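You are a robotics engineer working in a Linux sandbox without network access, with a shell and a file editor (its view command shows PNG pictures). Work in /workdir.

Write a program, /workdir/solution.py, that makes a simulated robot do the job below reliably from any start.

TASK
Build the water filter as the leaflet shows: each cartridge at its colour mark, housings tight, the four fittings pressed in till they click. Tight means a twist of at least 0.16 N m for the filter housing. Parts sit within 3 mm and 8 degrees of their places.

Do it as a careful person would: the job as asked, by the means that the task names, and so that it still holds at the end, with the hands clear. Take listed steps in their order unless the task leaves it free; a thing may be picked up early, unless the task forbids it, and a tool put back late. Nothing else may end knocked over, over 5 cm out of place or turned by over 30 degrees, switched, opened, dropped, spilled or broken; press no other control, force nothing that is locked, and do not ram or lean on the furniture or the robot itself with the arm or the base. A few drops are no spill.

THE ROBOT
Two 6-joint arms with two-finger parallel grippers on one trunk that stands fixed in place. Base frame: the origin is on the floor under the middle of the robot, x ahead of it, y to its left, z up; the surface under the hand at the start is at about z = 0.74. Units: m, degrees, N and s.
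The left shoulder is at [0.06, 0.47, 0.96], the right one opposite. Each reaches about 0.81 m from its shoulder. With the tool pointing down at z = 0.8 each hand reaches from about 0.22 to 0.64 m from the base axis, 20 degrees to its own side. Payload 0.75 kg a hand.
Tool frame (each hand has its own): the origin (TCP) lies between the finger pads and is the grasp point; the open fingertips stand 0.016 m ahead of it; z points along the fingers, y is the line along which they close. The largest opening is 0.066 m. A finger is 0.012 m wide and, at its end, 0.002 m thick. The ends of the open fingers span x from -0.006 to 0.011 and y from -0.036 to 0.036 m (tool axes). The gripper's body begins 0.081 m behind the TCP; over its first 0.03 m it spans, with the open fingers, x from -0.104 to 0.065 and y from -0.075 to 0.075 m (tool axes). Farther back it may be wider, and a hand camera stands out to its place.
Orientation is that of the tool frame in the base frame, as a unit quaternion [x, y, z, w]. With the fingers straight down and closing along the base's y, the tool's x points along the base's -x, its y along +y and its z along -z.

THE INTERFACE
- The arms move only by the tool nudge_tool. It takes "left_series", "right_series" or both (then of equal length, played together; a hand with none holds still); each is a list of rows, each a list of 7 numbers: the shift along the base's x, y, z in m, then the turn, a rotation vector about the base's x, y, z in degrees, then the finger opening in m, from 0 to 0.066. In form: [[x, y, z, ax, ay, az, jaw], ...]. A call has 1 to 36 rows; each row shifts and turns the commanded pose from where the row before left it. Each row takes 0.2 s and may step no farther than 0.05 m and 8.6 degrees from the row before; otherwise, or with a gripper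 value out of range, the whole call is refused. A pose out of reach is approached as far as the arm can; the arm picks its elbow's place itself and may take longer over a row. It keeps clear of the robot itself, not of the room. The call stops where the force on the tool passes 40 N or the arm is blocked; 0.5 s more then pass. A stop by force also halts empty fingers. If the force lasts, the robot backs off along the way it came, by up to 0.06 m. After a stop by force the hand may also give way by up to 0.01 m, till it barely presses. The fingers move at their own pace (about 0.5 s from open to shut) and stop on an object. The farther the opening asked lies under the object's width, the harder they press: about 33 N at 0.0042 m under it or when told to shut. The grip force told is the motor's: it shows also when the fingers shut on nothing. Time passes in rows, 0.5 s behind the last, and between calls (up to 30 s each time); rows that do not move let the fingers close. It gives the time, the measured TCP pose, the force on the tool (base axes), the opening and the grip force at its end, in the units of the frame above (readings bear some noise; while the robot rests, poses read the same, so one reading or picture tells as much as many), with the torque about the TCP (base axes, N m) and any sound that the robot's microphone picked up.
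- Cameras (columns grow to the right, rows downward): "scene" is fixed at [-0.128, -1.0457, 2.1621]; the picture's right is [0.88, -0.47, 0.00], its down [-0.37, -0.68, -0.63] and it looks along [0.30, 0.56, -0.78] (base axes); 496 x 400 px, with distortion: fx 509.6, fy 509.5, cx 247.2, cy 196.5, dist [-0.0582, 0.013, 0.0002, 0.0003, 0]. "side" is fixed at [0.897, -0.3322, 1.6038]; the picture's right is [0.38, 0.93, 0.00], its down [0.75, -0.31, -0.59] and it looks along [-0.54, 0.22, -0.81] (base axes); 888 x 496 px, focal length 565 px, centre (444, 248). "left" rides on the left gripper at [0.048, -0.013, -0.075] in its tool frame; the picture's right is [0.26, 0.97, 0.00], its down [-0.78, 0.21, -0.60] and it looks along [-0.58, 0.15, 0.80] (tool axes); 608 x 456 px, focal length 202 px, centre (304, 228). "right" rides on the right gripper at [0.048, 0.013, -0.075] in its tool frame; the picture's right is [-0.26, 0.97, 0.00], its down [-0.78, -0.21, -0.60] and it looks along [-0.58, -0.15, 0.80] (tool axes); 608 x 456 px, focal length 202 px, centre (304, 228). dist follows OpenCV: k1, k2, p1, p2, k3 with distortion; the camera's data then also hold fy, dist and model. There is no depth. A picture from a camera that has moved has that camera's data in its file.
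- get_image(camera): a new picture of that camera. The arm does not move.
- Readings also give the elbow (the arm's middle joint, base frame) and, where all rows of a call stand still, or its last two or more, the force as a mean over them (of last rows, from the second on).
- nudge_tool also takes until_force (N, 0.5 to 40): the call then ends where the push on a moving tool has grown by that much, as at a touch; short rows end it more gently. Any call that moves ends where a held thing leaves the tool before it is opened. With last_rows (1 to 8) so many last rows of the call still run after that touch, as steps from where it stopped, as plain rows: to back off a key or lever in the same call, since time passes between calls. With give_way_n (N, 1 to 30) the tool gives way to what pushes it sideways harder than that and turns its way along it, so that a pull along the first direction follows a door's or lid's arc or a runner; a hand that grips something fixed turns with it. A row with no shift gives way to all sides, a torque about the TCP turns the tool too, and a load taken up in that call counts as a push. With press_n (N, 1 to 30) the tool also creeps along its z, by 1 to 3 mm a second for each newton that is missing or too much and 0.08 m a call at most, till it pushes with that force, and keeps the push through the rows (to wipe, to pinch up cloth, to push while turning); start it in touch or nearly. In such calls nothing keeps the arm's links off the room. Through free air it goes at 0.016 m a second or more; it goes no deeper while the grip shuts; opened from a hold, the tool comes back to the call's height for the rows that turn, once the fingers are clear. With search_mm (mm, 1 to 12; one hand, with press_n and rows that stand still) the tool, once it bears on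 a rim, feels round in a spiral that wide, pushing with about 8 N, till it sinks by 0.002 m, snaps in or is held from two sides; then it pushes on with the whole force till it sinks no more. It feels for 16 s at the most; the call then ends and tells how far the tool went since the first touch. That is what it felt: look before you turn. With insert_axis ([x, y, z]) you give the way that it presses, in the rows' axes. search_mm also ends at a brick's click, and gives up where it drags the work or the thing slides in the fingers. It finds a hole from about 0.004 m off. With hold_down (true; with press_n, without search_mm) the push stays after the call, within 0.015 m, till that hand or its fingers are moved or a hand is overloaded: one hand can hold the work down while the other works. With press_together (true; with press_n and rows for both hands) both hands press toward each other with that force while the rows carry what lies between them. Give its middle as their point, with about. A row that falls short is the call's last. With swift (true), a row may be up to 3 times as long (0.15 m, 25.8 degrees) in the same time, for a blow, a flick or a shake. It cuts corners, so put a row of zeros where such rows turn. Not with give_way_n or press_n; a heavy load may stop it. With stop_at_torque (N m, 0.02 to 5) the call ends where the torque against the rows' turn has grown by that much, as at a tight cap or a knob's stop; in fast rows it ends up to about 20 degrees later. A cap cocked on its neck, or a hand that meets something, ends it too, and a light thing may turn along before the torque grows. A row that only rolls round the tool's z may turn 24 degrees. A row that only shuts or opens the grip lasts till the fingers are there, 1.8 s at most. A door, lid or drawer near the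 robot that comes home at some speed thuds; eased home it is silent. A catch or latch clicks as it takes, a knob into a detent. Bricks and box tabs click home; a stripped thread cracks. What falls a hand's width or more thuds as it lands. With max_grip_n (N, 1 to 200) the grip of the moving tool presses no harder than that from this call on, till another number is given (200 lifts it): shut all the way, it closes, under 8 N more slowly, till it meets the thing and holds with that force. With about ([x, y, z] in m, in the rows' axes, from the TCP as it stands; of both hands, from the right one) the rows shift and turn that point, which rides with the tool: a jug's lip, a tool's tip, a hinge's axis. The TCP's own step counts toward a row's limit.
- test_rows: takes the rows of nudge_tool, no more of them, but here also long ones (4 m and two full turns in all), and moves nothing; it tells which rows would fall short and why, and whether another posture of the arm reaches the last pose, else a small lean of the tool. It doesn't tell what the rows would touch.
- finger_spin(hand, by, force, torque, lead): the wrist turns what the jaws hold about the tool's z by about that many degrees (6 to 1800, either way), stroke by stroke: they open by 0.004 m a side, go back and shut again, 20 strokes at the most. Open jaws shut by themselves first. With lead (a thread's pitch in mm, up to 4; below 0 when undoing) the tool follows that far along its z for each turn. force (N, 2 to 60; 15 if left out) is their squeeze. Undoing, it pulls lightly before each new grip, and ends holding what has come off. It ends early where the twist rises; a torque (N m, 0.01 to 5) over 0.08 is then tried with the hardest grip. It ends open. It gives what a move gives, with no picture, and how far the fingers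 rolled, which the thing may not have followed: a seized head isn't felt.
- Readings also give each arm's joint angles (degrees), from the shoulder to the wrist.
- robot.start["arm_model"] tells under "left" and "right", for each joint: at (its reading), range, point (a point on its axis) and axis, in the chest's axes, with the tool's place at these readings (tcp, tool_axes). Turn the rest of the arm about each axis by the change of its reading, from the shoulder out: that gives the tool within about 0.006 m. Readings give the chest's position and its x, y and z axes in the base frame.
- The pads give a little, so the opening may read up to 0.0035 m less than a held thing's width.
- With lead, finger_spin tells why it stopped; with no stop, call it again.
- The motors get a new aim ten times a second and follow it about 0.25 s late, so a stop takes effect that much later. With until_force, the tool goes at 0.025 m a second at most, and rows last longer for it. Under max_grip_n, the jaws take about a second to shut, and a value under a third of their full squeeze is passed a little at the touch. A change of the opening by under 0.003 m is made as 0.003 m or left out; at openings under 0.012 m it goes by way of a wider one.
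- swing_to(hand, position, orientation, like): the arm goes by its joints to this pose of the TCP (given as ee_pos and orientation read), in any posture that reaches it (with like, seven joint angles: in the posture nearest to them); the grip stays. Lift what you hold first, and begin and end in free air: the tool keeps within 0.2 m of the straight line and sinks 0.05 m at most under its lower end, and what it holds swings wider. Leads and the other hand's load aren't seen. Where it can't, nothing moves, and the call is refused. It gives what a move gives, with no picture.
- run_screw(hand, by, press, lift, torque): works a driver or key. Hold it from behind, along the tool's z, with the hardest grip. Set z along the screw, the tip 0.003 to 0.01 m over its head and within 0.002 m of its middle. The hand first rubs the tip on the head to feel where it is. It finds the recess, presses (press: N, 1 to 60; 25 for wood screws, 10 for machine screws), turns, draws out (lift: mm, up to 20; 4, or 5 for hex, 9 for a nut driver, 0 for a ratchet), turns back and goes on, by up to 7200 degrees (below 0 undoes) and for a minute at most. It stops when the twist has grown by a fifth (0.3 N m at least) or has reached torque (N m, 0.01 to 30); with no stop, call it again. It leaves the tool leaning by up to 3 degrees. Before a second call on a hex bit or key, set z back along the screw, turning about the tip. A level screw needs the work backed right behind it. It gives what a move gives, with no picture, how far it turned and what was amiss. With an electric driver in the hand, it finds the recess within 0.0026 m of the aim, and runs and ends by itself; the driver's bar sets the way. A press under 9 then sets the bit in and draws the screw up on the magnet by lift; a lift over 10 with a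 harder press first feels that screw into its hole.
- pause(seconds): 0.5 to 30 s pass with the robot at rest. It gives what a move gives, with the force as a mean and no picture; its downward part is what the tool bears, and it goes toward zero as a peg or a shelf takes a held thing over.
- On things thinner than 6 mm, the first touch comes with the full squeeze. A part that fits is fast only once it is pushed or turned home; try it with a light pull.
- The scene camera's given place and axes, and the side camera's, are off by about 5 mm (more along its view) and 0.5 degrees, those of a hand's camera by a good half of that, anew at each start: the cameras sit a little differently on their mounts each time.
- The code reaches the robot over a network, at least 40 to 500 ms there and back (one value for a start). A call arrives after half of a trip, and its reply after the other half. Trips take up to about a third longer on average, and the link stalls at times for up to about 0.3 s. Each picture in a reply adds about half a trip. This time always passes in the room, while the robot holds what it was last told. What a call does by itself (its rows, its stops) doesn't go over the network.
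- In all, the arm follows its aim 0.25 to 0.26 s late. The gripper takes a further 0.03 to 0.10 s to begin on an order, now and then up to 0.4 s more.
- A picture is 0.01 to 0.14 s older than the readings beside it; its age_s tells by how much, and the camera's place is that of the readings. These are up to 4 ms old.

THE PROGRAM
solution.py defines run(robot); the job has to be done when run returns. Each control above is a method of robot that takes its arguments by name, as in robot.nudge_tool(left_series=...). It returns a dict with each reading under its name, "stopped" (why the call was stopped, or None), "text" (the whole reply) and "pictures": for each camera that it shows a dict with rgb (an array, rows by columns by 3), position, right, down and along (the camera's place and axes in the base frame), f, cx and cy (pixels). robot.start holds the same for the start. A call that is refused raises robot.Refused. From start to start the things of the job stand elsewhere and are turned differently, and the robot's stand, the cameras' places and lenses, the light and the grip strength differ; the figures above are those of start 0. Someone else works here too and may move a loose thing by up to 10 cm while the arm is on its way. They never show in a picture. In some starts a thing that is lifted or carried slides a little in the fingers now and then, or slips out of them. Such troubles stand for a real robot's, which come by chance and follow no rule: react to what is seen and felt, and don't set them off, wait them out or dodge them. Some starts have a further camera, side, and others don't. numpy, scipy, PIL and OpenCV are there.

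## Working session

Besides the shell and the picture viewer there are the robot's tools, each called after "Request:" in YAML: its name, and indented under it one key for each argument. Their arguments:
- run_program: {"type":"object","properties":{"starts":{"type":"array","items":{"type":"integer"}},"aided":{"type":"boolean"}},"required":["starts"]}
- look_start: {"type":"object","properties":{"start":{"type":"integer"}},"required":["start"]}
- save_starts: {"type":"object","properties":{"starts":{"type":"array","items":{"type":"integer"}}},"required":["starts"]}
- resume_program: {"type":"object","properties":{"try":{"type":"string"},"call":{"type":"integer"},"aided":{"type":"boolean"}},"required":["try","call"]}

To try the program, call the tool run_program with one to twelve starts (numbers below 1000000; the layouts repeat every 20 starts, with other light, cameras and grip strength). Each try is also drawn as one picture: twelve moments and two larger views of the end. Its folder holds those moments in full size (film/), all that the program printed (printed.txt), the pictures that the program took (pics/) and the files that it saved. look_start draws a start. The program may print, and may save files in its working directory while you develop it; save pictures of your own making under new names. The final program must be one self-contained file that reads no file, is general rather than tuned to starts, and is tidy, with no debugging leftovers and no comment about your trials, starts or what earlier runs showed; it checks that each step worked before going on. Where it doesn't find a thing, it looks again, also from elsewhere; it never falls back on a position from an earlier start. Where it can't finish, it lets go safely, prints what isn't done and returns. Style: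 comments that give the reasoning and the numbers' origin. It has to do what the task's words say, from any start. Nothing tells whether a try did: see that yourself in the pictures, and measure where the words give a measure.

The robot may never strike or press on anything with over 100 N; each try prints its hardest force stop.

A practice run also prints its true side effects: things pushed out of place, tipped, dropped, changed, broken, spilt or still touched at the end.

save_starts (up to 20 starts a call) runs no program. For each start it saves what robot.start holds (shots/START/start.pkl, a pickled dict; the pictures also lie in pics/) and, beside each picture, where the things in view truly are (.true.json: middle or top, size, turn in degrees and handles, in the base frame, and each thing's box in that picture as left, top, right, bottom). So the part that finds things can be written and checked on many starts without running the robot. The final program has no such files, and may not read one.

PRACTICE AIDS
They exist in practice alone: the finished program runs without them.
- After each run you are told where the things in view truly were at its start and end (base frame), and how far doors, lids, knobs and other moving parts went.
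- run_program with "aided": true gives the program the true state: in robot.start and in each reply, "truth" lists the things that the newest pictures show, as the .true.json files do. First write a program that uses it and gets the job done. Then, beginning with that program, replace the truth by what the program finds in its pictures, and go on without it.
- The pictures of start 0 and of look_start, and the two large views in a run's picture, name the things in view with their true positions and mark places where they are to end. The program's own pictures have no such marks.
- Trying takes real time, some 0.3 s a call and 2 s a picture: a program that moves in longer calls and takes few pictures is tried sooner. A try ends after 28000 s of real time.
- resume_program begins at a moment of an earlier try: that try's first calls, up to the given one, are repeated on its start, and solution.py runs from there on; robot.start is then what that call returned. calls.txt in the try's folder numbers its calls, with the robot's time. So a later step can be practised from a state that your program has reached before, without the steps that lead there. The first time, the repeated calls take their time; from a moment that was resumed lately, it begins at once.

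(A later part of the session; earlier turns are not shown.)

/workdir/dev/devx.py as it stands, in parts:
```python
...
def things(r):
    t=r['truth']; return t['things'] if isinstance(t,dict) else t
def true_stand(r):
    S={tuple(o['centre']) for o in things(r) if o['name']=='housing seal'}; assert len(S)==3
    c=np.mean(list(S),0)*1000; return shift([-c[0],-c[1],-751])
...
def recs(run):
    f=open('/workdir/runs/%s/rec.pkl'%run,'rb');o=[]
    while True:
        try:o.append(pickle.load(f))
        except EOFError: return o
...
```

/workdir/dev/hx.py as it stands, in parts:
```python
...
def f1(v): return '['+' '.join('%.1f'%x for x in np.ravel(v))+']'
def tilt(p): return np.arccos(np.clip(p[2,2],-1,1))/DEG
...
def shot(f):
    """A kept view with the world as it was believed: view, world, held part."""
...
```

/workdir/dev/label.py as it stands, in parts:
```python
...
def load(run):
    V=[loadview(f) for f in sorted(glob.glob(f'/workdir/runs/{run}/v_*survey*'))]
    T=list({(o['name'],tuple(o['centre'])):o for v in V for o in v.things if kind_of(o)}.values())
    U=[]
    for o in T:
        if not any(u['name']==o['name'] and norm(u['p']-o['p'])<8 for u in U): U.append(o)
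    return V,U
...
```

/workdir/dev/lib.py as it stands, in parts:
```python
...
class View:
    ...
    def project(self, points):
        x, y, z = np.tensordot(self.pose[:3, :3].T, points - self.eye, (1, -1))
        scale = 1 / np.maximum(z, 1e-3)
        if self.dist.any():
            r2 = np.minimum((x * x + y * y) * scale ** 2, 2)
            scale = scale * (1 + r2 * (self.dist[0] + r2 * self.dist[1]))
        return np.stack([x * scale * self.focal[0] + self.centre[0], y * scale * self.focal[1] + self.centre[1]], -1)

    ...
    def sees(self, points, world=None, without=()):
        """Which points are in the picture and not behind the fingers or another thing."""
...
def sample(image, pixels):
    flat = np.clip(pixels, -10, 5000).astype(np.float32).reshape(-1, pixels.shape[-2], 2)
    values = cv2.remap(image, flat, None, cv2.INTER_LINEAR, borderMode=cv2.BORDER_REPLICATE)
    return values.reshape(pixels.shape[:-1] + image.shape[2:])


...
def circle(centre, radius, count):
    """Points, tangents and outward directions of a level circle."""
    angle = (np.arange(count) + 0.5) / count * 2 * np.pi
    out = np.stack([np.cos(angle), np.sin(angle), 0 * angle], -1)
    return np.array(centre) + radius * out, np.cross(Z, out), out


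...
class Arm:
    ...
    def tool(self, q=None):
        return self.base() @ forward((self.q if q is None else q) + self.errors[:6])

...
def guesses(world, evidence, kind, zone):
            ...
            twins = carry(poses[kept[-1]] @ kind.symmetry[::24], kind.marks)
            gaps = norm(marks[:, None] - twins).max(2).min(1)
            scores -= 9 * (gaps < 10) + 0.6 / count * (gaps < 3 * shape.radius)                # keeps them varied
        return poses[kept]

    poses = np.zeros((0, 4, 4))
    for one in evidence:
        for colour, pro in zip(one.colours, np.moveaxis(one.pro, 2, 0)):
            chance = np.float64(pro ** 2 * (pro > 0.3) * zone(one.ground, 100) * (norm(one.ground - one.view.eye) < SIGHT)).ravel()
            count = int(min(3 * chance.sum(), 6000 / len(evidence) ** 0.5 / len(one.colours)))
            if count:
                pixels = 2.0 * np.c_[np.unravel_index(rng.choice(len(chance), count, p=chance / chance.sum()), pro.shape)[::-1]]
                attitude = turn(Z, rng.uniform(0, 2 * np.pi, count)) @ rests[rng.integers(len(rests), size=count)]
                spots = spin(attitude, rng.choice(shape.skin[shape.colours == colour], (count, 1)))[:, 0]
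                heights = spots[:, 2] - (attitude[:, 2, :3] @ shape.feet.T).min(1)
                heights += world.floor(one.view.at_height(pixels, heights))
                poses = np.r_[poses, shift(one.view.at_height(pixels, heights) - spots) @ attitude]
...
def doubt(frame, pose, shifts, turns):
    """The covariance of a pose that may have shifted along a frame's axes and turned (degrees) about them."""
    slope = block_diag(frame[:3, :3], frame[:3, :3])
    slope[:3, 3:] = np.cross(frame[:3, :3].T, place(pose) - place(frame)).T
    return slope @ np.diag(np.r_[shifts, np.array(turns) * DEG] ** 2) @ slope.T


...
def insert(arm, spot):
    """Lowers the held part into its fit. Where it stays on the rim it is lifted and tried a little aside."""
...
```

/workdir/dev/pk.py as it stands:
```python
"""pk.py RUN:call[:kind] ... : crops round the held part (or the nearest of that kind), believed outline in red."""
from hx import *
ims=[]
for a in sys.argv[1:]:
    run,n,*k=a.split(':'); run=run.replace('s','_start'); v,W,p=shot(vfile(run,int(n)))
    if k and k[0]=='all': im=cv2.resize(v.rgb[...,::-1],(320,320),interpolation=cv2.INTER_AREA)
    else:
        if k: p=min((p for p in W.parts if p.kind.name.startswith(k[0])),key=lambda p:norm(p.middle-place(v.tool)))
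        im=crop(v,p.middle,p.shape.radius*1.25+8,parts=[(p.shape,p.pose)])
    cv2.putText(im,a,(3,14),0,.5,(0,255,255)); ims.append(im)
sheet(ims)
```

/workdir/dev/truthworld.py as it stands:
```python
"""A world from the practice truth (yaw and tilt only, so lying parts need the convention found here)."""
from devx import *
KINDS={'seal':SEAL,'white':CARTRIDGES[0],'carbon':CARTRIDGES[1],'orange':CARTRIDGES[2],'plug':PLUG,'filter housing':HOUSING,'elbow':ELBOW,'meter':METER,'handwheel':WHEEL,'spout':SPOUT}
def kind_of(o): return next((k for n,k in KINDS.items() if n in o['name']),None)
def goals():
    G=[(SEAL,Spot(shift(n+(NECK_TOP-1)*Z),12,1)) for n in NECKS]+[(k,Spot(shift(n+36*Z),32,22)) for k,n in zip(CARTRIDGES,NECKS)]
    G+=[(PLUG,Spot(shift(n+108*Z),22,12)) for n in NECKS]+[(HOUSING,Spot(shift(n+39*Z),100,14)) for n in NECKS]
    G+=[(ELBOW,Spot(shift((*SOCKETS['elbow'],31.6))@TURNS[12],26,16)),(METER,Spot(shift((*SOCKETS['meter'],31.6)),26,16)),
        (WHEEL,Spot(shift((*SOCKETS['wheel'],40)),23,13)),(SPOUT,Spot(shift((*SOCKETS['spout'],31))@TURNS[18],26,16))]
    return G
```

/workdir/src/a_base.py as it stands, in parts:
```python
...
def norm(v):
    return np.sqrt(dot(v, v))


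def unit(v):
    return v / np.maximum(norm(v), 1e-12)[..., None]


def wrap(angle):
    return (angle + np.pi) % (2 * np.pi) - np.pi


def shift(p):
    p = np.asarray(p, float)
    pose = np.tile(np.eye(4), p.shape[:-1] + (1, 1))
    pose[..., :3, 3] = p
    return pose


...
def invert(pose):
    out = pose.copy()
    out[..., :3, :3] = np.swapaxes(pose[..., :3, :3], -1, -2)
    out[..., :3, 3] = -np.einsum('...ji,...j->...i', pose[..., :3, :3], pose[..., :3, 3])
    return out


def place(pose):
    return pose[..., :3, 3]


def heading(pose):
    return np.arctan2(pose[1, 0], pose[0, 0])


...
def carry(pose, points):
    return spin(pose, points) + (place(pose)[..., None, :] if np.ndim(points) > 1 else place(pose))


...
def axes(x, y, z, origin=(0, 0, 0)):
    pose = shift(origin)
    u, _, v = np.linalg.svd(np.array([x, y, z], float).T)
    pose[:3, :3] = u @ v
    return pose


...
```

```bash
cd /workdir && cat > dev/dialtest.py <<'E'
import sys;sys.path.insert(0,'/workdir/dev')
from hx import *
def dial(world, views, meter, offs):
    ring = circle((0, 0, 36.1), 10.7, 180)[0]
    angle = wrap(np.arctan2(ring[:, 1], ring[:, 0])) / DEG
    arcs = np.select([np.abs(angle[:, None]) > 132, angle[:, None] > -30, angle[:, None] > -78],
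                     [(0, 0), (-0.5, -0.3), (0.1, -0.7)], (0.7, 0))
    turned = np.stack([np.roll(arcs - arcs.mean(0), k, axis=0) for k in range(180)])
    view=views[0]; eye = carry(invert(meter.pose), view.eye) - 36 * Z
    seen = view.sees(carry(meter.pose, ring), world, [meter])
    if not (unit(eye)[2] > 0.3 and seen.mean() > 0.7): return None
    best=None
    for o in offs:
        points = ring * np.linspace((0.85, 0.85, 1), (1.15, 1.15, 1), 5)[:, None]+o
        tints = sample(view.tints, view.project(carry(meter.pose, points.reshape(-1, 3)).reshape(points.shape))).mean(0)[:, :2]
        tints = (tints - tints[seen].mean(0)) * seen[:, None]
        raw = np.einsum('knc,nc->k', turned, tints) / np.linalg.norm(turned[0])
        if best is None or raw.max()>best[0]: best=raw.max(),raw.max()/np.linalg.norm(tints),(2*raw.argmax()-1),o
    return best+(unit(eye)[2],norm(eye),seen.mean())
G=[(x,y,0) for x in np.arange(-2,2.1,.5) for y in np.arange(-2,2.1,.5)]
E=[]
for run in sorted(glob.glob('runs/030_*')):
    for f in sorted(glob.glob(run+'/v_*met*')):
        v,W,p=shot(f); m=[q for q in W.parts if q.kind is METER][0]
        T=[o for o in v.things if 'meter' in o['name']]
        if not T or T[0]['tilt']>8 or norm(T[0]['p']-m.middle)>5 or norm(m.middle-v.eye)>200: continue
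        a=dial(W,[v],m,[(0,0,0)]); 
        if a is None: continue
        b=dial(W,[v],m,G); true=T[0]['yaw']+90-heading(m.pose)/DEG
        e=[wrap((x[2]-true)*DEG)/DEG for x in (a,b)]; E.append(e)
        print(f[9:],'held' if p is m else '    ','q%.2f e%5.1f | q%.2f e%5.1f'%(a[1],e[0],b[1],e[1]),b[3][:2],'cos%.2f d%.0f seen%.2f'%b[4:])
print(np.mean(E,0),np.std(E,0))
E
python3 dev/dialtest.py 2>&1 | sed 's/np.float64//g' | cut -c1-120
```

```text
start22/v_0200_met13.pkl held q0.93 e  2.0 | q0.94 e -0.0 ((1.0), (-0.5)) cos0.40 d88 seen1.00
start22/v_0202_met13.pkl held q0.75 e 18.7 | q0.94 e  0.7 ((2.0), (2.0)) cos0.43 d87 seen1.00
start22/v_0209_met13.pkl held q0.95 e  1.0 | q0.94 e -1.0 ((0.0), (-0.5)) cos0.41 d88 seen1.00
start26/v_0149_met13.pkl      q0.93 e  4.4 | q0.95 e  0.4 ((0.5), (1.0)) cos0.59 d108 seen1.00
start26/v_0153_met13.pkl held q0.84 e  7.6 | q0.92 e -0.4 ((1.0), (1.5)) cos0.42 d77 seen1.00
start26/v_0155_met13.pkl held q0.87 e 12.2 | q0.94 e  0.2 ((2.0), (1.0)) cos0.44 d77 seen1.00
start27/v_0119_met13.pkl      q0.77 e  4.3 | q0.89 e  2.3 ((0.0), (2.0)) cos0.34 d117 seen1.00
start32/v_0183_met13.pkl      q0.95 e  1.5 | q0.96 e -0.5 ((0.5), (0.5)) cos0.77 d114 seen1.00
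start32/v_0187_met13.pkl held q0.96 e  0.2 | q0.98 e  0.2 ((0.0), (1.0)) cos0.63 d81 seen1.00
start32/v_0190_met13.pkl held q0.96 e -1.0 | q0.96 e -1.0 ((0.0), (-1.0)) cos0.62 d82 seen1.00
start32/v_0194_met13.pkl held q0.97 e  0.1 | q0.97 e  0.1 ((0.0), (0.0)) cos0.65 d80 seen1.00
start36/v_0217_met13.pkl      q0.94 e  1.6 | q0.96 e -0.4 ((0.0), (1.0)) cos0.80 d162 seen1.00
start36/v_0220_met13.pkl      q0.33 e 67.6 | q0.35 e 47.6 ((1.0), (1.5)) cos0.98 d153 seen1.00
start36/v_0222_met13.pkl      q0.85 e  3.1 | q0.88 e -0.9 ((1.5), (0.5)) cos0.55 d116 seen1.00
start36/v_0224_met13.pkl      q0.90 e  3.9 | q0.93 e -0.1 ((1.0), (0.0)) cos0.58 d116 seen1.00
start36/v_0228_met13.pkl held q0.69 e 11.5 | q0.81 e  3.5 ((2.0), (-0.5)) cos0.43 d87 seen1.00
start36/v_0230_met13.pkl held q0.80 e -3.8 | q0.93 e  0.2 ((-2.0), (0.0)) cos0.48 d85 seen1.00
start36/v_0235_met13.pkl held q0.94 e -0.9 | q0.94 e -0.9 ((0.5), (-0.5)) cos0.47 d85 seen1.00
[7.45 2.78] [15.55 10.93]
```

```bash
cd /workdir; grep -n 'NECK_TOP\|^NECKS\|^SOCKETS\|^DECK\|^MANIFOLD\|^SEALS\|^PIVOT' src/b_view.py src/c_shapes.py | head; f(){ grep -v 'LOW\|CHECKP\|route' runs/030_start$1/log.txt | awk -v a=$2 -v b=$3 '{n=substr($1,2)+0} n>=a && n<=b' | cut -d' ' -f1,3- | cut -c1-125; }; f 29 41 82
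```

```text
src/b_view.py:153:MANIFOLD, DECK = ((109.0, -165.2), (236.2, 164.3)), 31.4
src/b_view.py:154:PIVOT = np.array([172.6, 0, 0])                                        # the manifold's middle
src/b_view.py:155:NECKS = [np.array([189.2, 27.75 + k * 88.0, 0]) for k in (1, 0, -1)]
src/b_view.py:156:NECK_TOP = 53.3
src/b_view.py:157:SOCKETS = {'elbow': (129.2, 71.8), 'meter': (129.2, -16.3), 'spout': (203.4, -132.5), 'wheel': (141.1, -132.4)}
src/b_view.py:159:SEALS = [np.array([0, k * 88.0, 0]) for k in (1, 0, -1)]
src/b_view.py:172:        edges += [(circle(neck + NECK_TOP * Z, 19.8, 20), grey / 0.03, 0),
#42   confirm True 0.77 moved [1.4 -0.7 0.2] T-B[-0.8 0.4 -0.3] t0/1
#44   hold w3.2 lean 45 T-B[-1.9 -0.5 1.7] t4/1
#46   inhand 0.69/0.70 at [0.9 87.0 37.7] moved [-0.1 -0.5 1.2] T-B[-1.4 0.3 0.3] t3/3 w3.2
#48   inhand 0.62/0.65 at [187.6 -58.8 67.2] moved [-1.0 0.4 -1.5] T-B[-1.3 1.5 1.8] t1/2 w3.2
#50   inhand 0.63/0.66 at [187.3 -64.7 67.7] moved [-0.3 -0.0 -0.0] T-B[-1.3 0.3 1.5] t19/18 w3.2
#51   push 0 err [0.6 0.9 1.6 0.1 -0.1 0.1] T-B[-1.7 0.8 1.4] t19/18 Fz2.9 tip 17.5
#52   push 0 err [-1.8 -2.4 -3.1 0.1 0.3 -0.5] T-B[-1.3 0.6 1.2] t19/18 Fz-3.2 tip 12.7
#53   push 1.5 err [-2.3 -4.5 4.0 -0.4 -0.2 -0.2] T-B[-1.6 1.5 2.5] t3/0 Fz0.3 tip 5.1
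#55   inhand 0.62/0.65 at [186.2 -65.1 67.8] moved [-0.1 -0.3 0.4] T-B[-1.3 0.8 1.4] t19/18 w3.2
#56   push 0 err [-0.4 0.3 0.1 -0.2 0.1 0.0] T-B[-1.8 0.6 1.8] t19/18 Fz1.2 tip 15.9
#57   push 0 err [-1.2 -1.4 -2.9 0.0 0.1 -0.3] T-B[-1.2 0.7 0.9] t19/18 Fz-4.2 tip 12.9
#58   push 1.5 err [-1.7 -2.8 3.6 -0.4 -0.3 -0.1] T-B[-1.4 1.9 1.9] t3/1 Fz1.5 tip 4.6
#60   inhand 0.64/0.66 at [187.3 -65.4 69.7] moved [0.1 -0.1 0.4] T-B[-1.4 1.1 1.5] t19/18 w3.2
#61   push 0 err [-0.2 0.9 1.5 -0.2 -0.1 -0.0] T-B[-1.2 1.3 1.4] t19/18 Fz0.9 tip 17.0
#62   push 0 err [-1.4 -1.0 -2.6 -0.2 0.1 -0.3] T-B[-2.1 0.6 1.5] t18/18 Fz-3.5 tip 12.9
#63   push 1.5 err [-1.8 -2.7 3.8 -0.3 -0.1 0.1] T-B[-1.5 2.0 1.8] t3/0 Fz1.2 tip 4.4
#64   let go
#65   TAMP q0.72 [-0.5 -0.3 16.0 27.4 5.5 -155.0] T-B[-1.0 0.7 0.8] t24/20
#68   tamped T-B[-0.0 -0.3 -0.2] t24/20
#73   hunted seal q0.65 [187.2 -61.0 51.2] T-B[0.2 -0.4 -0.2] t24/20
#73 TROUBLE the seal does not sit right
#73  recover
#75 STEP sea2 [187.2 -61.0 51.2] tilt 20 wall 544
#77   confirm True 0.63 moved [0.3 -0.2 -0.1] T-B[-0.0 -0.3 -0.1] t24/21
#79   hold w5.3 lean 53 T-B[-0.0 1.1 0.9] t24/21
#81   inhand 0.64/0.67 at [187.4 -61.1 73.1] moved [-0.6 -0.2 -0.3] T-B[-1.9 1.3 1.1] t22/19 w4.2
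```

```bash
cd /workdir && python3 - <<'E'
import sys;sys.path.insert(0,'/workdir/dev')
from hx import *
R=recs('030_start29'); ts=true_stand(R[0][2])
for k in range(50,70):
    r=R[k][2]; o=[o for o in things(r) if 'seal' in o['name'] and carry(ts,np.array(o['centre'])*1000)[0]>100]
    print(k,R[k][0][:5],[(f1(carry(ts,np.array(x['centre'])*1000)),x['size'],x['tilt'],x['foot_top_z']) for x in o])
E
cat dev/sealin.py; python3 dev/pk.py 030s29:50 030s29:65:sea 030s29:69:sea 030s29:77:sea
```

```text
50 get_i [('[185.0 -65.0 73.0]', [0.056, 0.056, 0.008], 19, [0.81, 0.837])]
51 nudge [('[185.0 -64.0 63.0]', [0.056, 0.056, 0.008], 19, [0.8, 0.828])]
52 nudge [('[185.0 -62.0 58.0]', [0.056, 0.056, 0.008], 19, [0.795, 0.823])]
53 nudge [('[185.0 -62.0 59.0]', [0.056, 0.056, 0.008], 3, [0.804, 0.815])]
54 nudge [('[184.0 -65.0 73.0]', [0.056, 0.056, 0.008], 19, [0.811, 0.837])]
55 get_i [('[184.0 -65.0 73.0]', [0.056, 0.056, 0.008], 19, [0.811, 0.837])]
56 nudge [('[184.0 -65.0 62.0]', [0.056, 0.056, 0.008], 19, [0.799, 0.826])]
57 nudge [('[186.0 -61.0 58.0]', [0.056, 0.056, 0.008], 19, [0.796, 0.823])]
58 nudge [('[186.0 -60.0 58.0]', [0.056, 0.056, 0.008], 3, [0.803, 0.815])]
59 nudge [('[185.0 -65.0 75.0]', [0.056, 0.056, 0.008], 19, [0.812, 0.839])]
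60 get_i [('[185.0 -65.0 75.0]', [0.056, 0.056, 0.008], 19, [0.812, 0.839])]
61 nudge [('[185.0 -64.0 63.0]', [0.056, 0.056, 0.008], 19, [0.8, 0.827])]
62 nudge [('[185.0 -61.0 59.0]', [0.056, 0.056, 0.008], 18, [0.796, 0.823])]
63 nudge [('[186.0 -60.0 58.0]', [0.056, 0.056, 0.008], 3, [0.803, 0.815])]
64 nudge [('[186.0 -60.0 52.0]', [0.056, 0.056, 0.008], 24, [0.784, 0.823])]
65 get_i [('[186.0 -60.0 52.0]', [0.056, 0.056, 0.008], 24, [0.784, 0.823])]
66 nudge [('[186.0 -60.0 52.0]', [0.056, 0.056, 0.008], 24, [0.784, 0.823])]
67 nudge [('[187.0 -61.0 51.0]', [0.056, 0.056, 0.008], 24, [0.784, 0.82])]
68 nudge [('[187.0 -61.0 51.0]', [0.056, 0.056, 0.008], 24, [0.784, 0.82])]
69 get_i [('[187.0 -61.0 51.0]', [0.056, 0.056, 0.008], 24, [0.784, 0.82])]
from hx import *
for run in sorted(glob.glob('/workdir/runs/%s_start*'%sys.argv[1])):
    groups=[]; last=None
    for f in sorted(glob.glob(run+'/v_*_sea*')):
        tag,pose,tool,rgb,T,fingers,parts,held,*_=pickle.load(open(f,'rb'))
        if held is None: last=None; continue
        B=parts[held][1]; m=carry(B,4*Z)
        c=[o for o in T if 'seal' in o['name']]
        if not c: continue
        o=min(c,key=lambda o:norm(o['p']-m)); p=o['p']+[.45,-.45,0]
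        if norm(p-m)>9: continue
        it=invert(tool)
        if last is None: groups.append([])
        groups[-1].append((int(f.split('/v_')[1][:4]),180-tilt(tool),carry(it,p),carry(it,m),m,norm(fingers[0][0]-fingers[0][len(FINGER)]))); last=1
    for g in groups:
        if g[0][4][0]<50: print(run[-2:],g[0][0],'lean %2.0f'%g[0][1],'plan',f1(g[0][3]),'true',*[f1(x[2]) for x in g[:4]],'last belief',f1(g[-1][3]))
```

View /tmp/p.png

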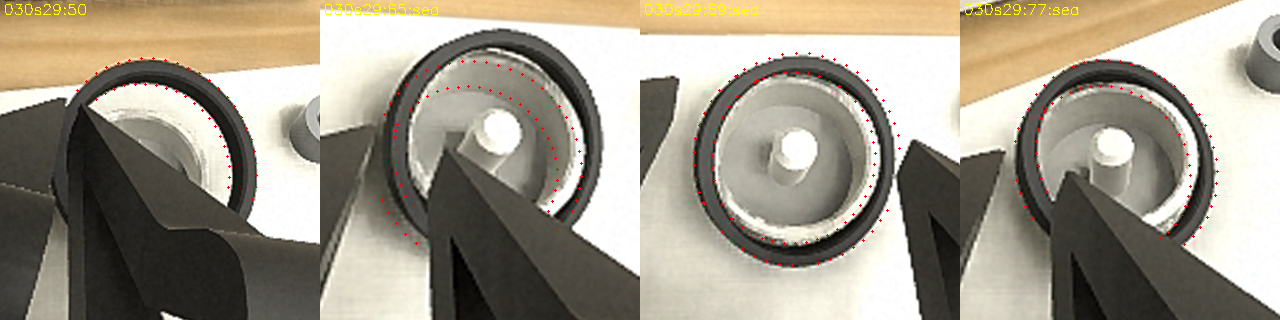

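```bash
cd /workdir && cat > dev/sealfit.py <<'E'
import sys;sys.path.insert(0,'/workdir/dev')
from hx import *
D=[]
for run in sorted(glob.glob('/workdir/runs/%s_start*'%sys.argv[1])):
    first=None
    for f in sorted(glob.glob(run+'/v_*_sea*')):
        tag,pose,tool,rgb,T,fingers,parts,held,*_=pickle.load(open(f,'rb'))
        if held is None: first=None; continue
        B=parts[held][1]; m=carry(B,4*Z); c=[o for o in T if 'seal' in o['name']]
        if not c: continue
        o=min(c,key=lambda o:norm(o['p']-m)); p=o['p']+[.45,-.45,0]
        if first is None: first=(invert(tool)@B,m[0]<50,180-tilt(tool),0)
        if first[1] and norm(p-m)<9 and m[0]>100 and first[3]<2: D.append((f,first[0],p,first[2])); first=first[:3]+(first[3]+1,)
opts=[((0.5,0.3,1.2),(2.5,3,0.7)),((1.2,0.3,1.2),(2.5,3,0.7)),((2,0.3,1.2),(2.5,3,2)),((2,0.3,0.6),(2.5,2,2)),((2,.5,2),(4,4,2))]
E=[]
for f,held,p,lean in D:
    v,W,part=shot(f); pads,taken=v.tool@shift(PAD+10*Z),v.tool@held
    pinch=axes(np.cross(pads[:3,1],taken[:3,2]),pads[:3,1],taken[:3,2],place(pads)); sg=np.sign(carry(invert(pinch),place(taken))[1]); sx=np.sign(pinch[:3,0]@v.tool[:3,2])
    row=[(p-carry(taken,4*Z))@pinch[:3,:3]*[sx,sg,1]]
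    for s,t in opts:
        q,pose,_=fit(W,[v],part,taken,doubt(pinch,taken,s,t),(2.5,1.2)); row.append((p-carry(pose,4*Z))@pinch[:3,:3]*[sx,sg,1])
    E.append(np.r_[lean,np.ravel(row)]); print(f[-20:-9],'l%2.0f'%lean,'%2d'%sg,*[f1(r) for r in row])
E=np.array(E)
for m in (E[:,0]<37,E[:,0]>=37): print(m.sum(),'mean',E[m,1:].mean(0).reshape(-1,3).round(1).tolist(),'\n   sd',E[m,1:].std(0).reshape(-1,3).round(1).tolist())
E
python3 dev/sealfit.py 030
```

```text
rt20/v_0048 l30  1 [-1.1 0.3 1.7] [-0.3 0.1 0.6] [-0.0 0.1 0.3] [0.0 0.2 0.2] [0.0 0.2 0.3] [0.1 0.3 0.2]
rt20/v_0050 l30  1 [-2.0 0.4 1.6] [-1.1 0.2 0.5] [-0.9 0.3 0.3] [-0.8 0.3 0.2] [-0.9 0.3 0.3] [-0.8 0.4 0.2]
rt21/v_0053 l15 -1 [-1.2 0.4 1.7] [-0.4 0.3 1.2] [-0.4 0.3 1.1] [-0.4 0.3 1.1] [-0.4 0.4 0.8] [-0.5 0.4 1.4]
rt21/v_0055 l15 -1 [-1.1 0.0 1.4] [-0.4 -0.0 0.9] [-0.4 0.0 0.9] [-0.4 0.0 0.9] [-0.3 0.0 0.6] [-0.4 0.0 1.1]
rt21/v_0078 l15 -1 [-0.3 0.4 0.5] [0.1 0.5 0.5] [0.1 0.5 0.4] [0.1 0.5 0.4] [0.2 0.5 0.1] [0.1 0.6 0.6]
rt21/v_0080 l15 -1 [-0.5 0.4 0.8] [-0.1 0.5 0.7] [-0.1 0.6 0.7] [-0.0 0.6 0.7] [-0.0 0.6 0.4] [-0.1 0.6 0.9]
rt21/v_0155 l31 -1 [-0.8 1.5 1.6] [-0.0 1.0 0.3] [0.4 1.1 -0.0] [0.5 1.1 -0.1] [0.3 1.0 0.1] [0.6 1.2 -0.1]
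rt21/v_0158 l31 -1 [-0.2 1.5 2.5] [0.5 0.9 1.5] [0.9 1.0 1.2] [1.1 1.0 1.0] [0.8 1.0 1.1] [1.2 1.1 0.9]
rt22/v_0055 l31  1 [-0.6 1.1 1.2] [-0.2 0.6 0.7] [-0.0 0.7 0.6] [0.0 0.7 0.5] [0.0 0.8 0.2] [-0.1 0.6 1.1]
rt22/v_0058 l31  1 [-0.2 1.0 1.4] [0.2 0.4 1.0] [0.3 0.5 0.8] [0.3 0.5 0.7] [0.4 0.5 0.4] [0.1 0.3 1.5]
rt22/v_0084 l15 -1 [-0.4 -0.6 1.5] [0.1 -0.3 0.7] [0.1 -0.3 0.7] [0.1 -0.3 0.7] [0.1 -0.3 0.6] [0.1 -0.2 0.7]
rt22/v_0086 l15 -1 [-0.4 0.4 1.3] [0.1 0.7 0.5] [0.1 0.7 0.4] [0.1 0.7 0.4] [0.1 0.7 0.4] [0.1 0.9 0.6]
rt22/v_0110 l31  1 [-0.6 0.4 1.0] [-0.3 0.3 0.3] [-0.2 0.4 0.2] [-0.1 0.4 0.1] [-0.2 0.4 0.1] [0.0 0.6 0.0]
rt22/v_0112 l31  1 [0.2 0.1 1.7] [0.5 0.1 1.0] [0.6 0.1 0.9] [0.6 0.1 0.9] [0.6 0.1 0.9] [0.7 0.3 0.8]
rt25/v_0048 l15 -1 [0.5 0.5 1.9] [0.6 0.2 1.5] [0.6 0.2 1.5] [0.6 0.2 1.5] [0.6 0.3 0.9] [0.6 0.2 2.0]
rt25/v_0050 l15 -1 [-0.1 1.1 1.9] [-0.0 0.7 1.6] [0.0 0.7 1.6] [-0.0 0.7 1.6] [0.0 0.7 1.0] [-0.0 0.6 2.3]
rt27/v_0243 l30 -1 [-2.8 0.7 -1.3] [-0.4 0.8 0.3] [0.3 1.1 -0.2] [0.5 1.1 -0.4] [0.7 1.2 -0.8] [0.7 1.4 -0.5]
rt27/v_0245 l30 -1 [-3.2 -0.1 -0.0] [-2.6 -0.4 1.8] [-0.3 0.1 1.4] [0.1 0.3 1.1] [0.2 0.3 0.7] [0.1 0.4 1.3]
rt27/v_0271 l15 -1 [0.3 0.5 1.3] [-0.5 0.8 1.2] [-0.5 0.8 1.2] [-0.6 0.8 1.2] [-0.5 0.8 1.1] [-0.6 0.8 1.4]
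rt27/v_0274 l15 -1 [0.3 0.6 1.4] [-0.6 1.0 1.3] [-0.6 0.9 1.3] [-0.6 0.9 1.3] [-0.6 1.0 1.1] [-0.6 1.0 1.4]
rt27/v_0297 l30  1 [0.4 0.6 1.4] [0.8 0.1 1.0] [0.9 0.2 0.8] [0.9 0.2 0.8] [1.0 0.3 0.5] [0.8 0.2 1.3]
rt27/v_0299 l30  1 [-0.3 0.7 1.2] [0.8 0.2 0.8] [1.1 0.4 0.5] [1.2 0.4 0.4] [1.3 0.5 0.1] [1.1 0.4 0.9]
rt29/v_0048 l45  1 [-1.0 -0.1 1.9] [-0.6 -0.6 1.0] [-0.3 -0.5 0.9] [-0.2 -0.5 0.8] [-0.1 -0.5 0.6] [-0.4 -0.5 1.2]
rt29/v_0050 l45  1 [-0.8 0.2 2.0] [-0.4 -0.3 1.0] [-0.2 -0.2 0.9] [-0.1 -0.2 0.8] [-0.0 -0.1 0.7] [-0.3 -0.2 1.2]
rt31/v_0049 l45  1 [-1.9 0.4 2.3] [-1.1 0.1 1.4] [-0.5 0.2 1.3] [-0.3 0.2 1.2] [-0.5 0.2 1.2] [0.0 0.4 1.0]
rt31/v_0051 l45  1 [-2.0 0.2 2.8] [-1.2 -0.2 1.9] [-0.7 -0.0 1.7] [-0.4 0.0 1.6] [-0.7 -0.0 1.6] [-0.1 0.2 1.5]
rt32/v_0048 l30  1 [-1.0 0.7 1.2] [-0.7 0.5 0.0] [-0.5 0.5 -0.2] [-0.5 0.5 -0.2] [-0.6 0.5 -0.1] [-0.4 0.7 -0.3]
rt32/v_0050 l30  1 [-1.1 1.0 2.0] [-0.8 0.8 0.7] [-0.6 0.8 0.6] [-0.6 0.9 0.5] [-0.7 0.8 0.6] [-0.4 1.0 0.4]
rt32/v_0070 l31 -1 [0.7 -0.5 0.4] [0.7 -0.8 0.3] [0.7 -0.8 0.2] [0.7 -0.8 0.2] [0.8 -0.7 -0.1] [0.6 -0.9 0.8]
rt32/v_0073 l31 -1 [0.8 -0.2 1.2] [0.8 -0.5 1.1] [0.8 -0.5 1.1] [0.8 -0.5 1.1] [0.9 -0.4 0.7] [0.7 -0.7 1.7]
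rt32/v_0100 l16  1 [1.0 0.2 1.9] [0.6 -0.1 1.6] [0.6 -0.1 1.6] [0.6 -0.1 1.6] [0.6 -0.0 1.2] [0.6 -0.3 2.1]
rt32/v_0103 l16  1 [1.2 0.3 1.9] [0.8 0.0 1.5] [0.8 0.0 1.5] [0.8 0.0 1.5] [0.8 0.1 1.2] [0.8 -0.1 2.0]
rt32/v_0121 l30 -1 [-2.1 -0.7 0.5] [-0.4 -1.1 2.2] [-0.1 -0.8 1.9] [-0.0 -0.8 1.8] [0.1 -0.6 1.1] [-0.2 -0.9 2.6]
rt32/v_0123 l30 -1 [-1.5 0.1 0.6] [0.2 -0.1 2.4] [0.5 0.1 2.1] [0.6 0.2 2.1] [0.8 0.4 1.4] [0.5 0.1 2.8]
rt36/v_0300 l30  1 [-2.9 0.9 1.4] [-2.1 0.1 1.4] [-1.8 0.2 1.1] [-1.7 0.3 1.0] [-1.7 0.3 0.5] [-1.9 0.2 1.8]
rt36/v_0302 l30  1 [-3.1 0.9 0.7] [-2.3 0.1 0.6] [-2.0 0.3 0.2] [-1.9 0.3 0.2] [-1.9 0.4 -0.3] [-2.2 0.1 1.1]
rt38/v_0048 l45  1 [-1.6 0.6 3.1] [-0.7 -0.5 2.0] [-0.1 -0.3 1.7] [0.2 -0.2 1.4] [0.1 -0.2 1.4] [-0.0 -0.3 1.9]
rt38/v_0050 l45  1 [-1.3 0.8 2.9] [-0.5 -0.2 1.7] [0.1 -0.1 1.4] [0.3 0.0 1.2] [0.3 0.0 1.2] [0.1 -0.1 1.7]
rt38/v_0094 l30  1 [-0.4 0.8 1.9] [0.5 0.1 1.2] [0.7 0.3 1.0] [0.7 0.3 1.0] [0.7 0.3 0.8] [0.6 0.2 1.4]
rt38/v_0096 l30  1 [-0.2 0.5 1.5] [0.5 -0.2 0.9] [0.7 -0.0 0.7] [0.7 -0.0 0.7] [0.8 0.0 0.4] [0.6 -0.2 1.3]
34 mean [[-0.7, 0.5, 1.3], [-0.2, 0.2, 1.0], [0.1, 0.3, 0.8], [0.1, 0.3, 0.8], [0.1, 0.4, 0.5], [0.1, 0.3, 1.1]] 
   sd [[1.2, 0.5, 0.7], [0.8, 0.5, 0.5], [0.7, 0.5, 0.6], [0.7, 0.5, 0.6], [0.7, 0.4, 0.5], [0.7, 0.5, 0.8]]
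6 mean [[-1.4, 0.4, 2.5], [-0.8, -0.3, 1.5], [-0.3, -0.2, 1.3], [-0.1, -0.1, 1.2], [-0.2, -0.1, 1.1], [-0.1, -0.1, 1.4]] 
   sd [[0.4, 0.3, 0.5], [0.3, 0.2, 0.4], [0.3, 0.2, 0.3], [0.3, 0.2, 0.3], [0.3, 0.2, 0.4], [0.2, 0.3, 0.3]]
```

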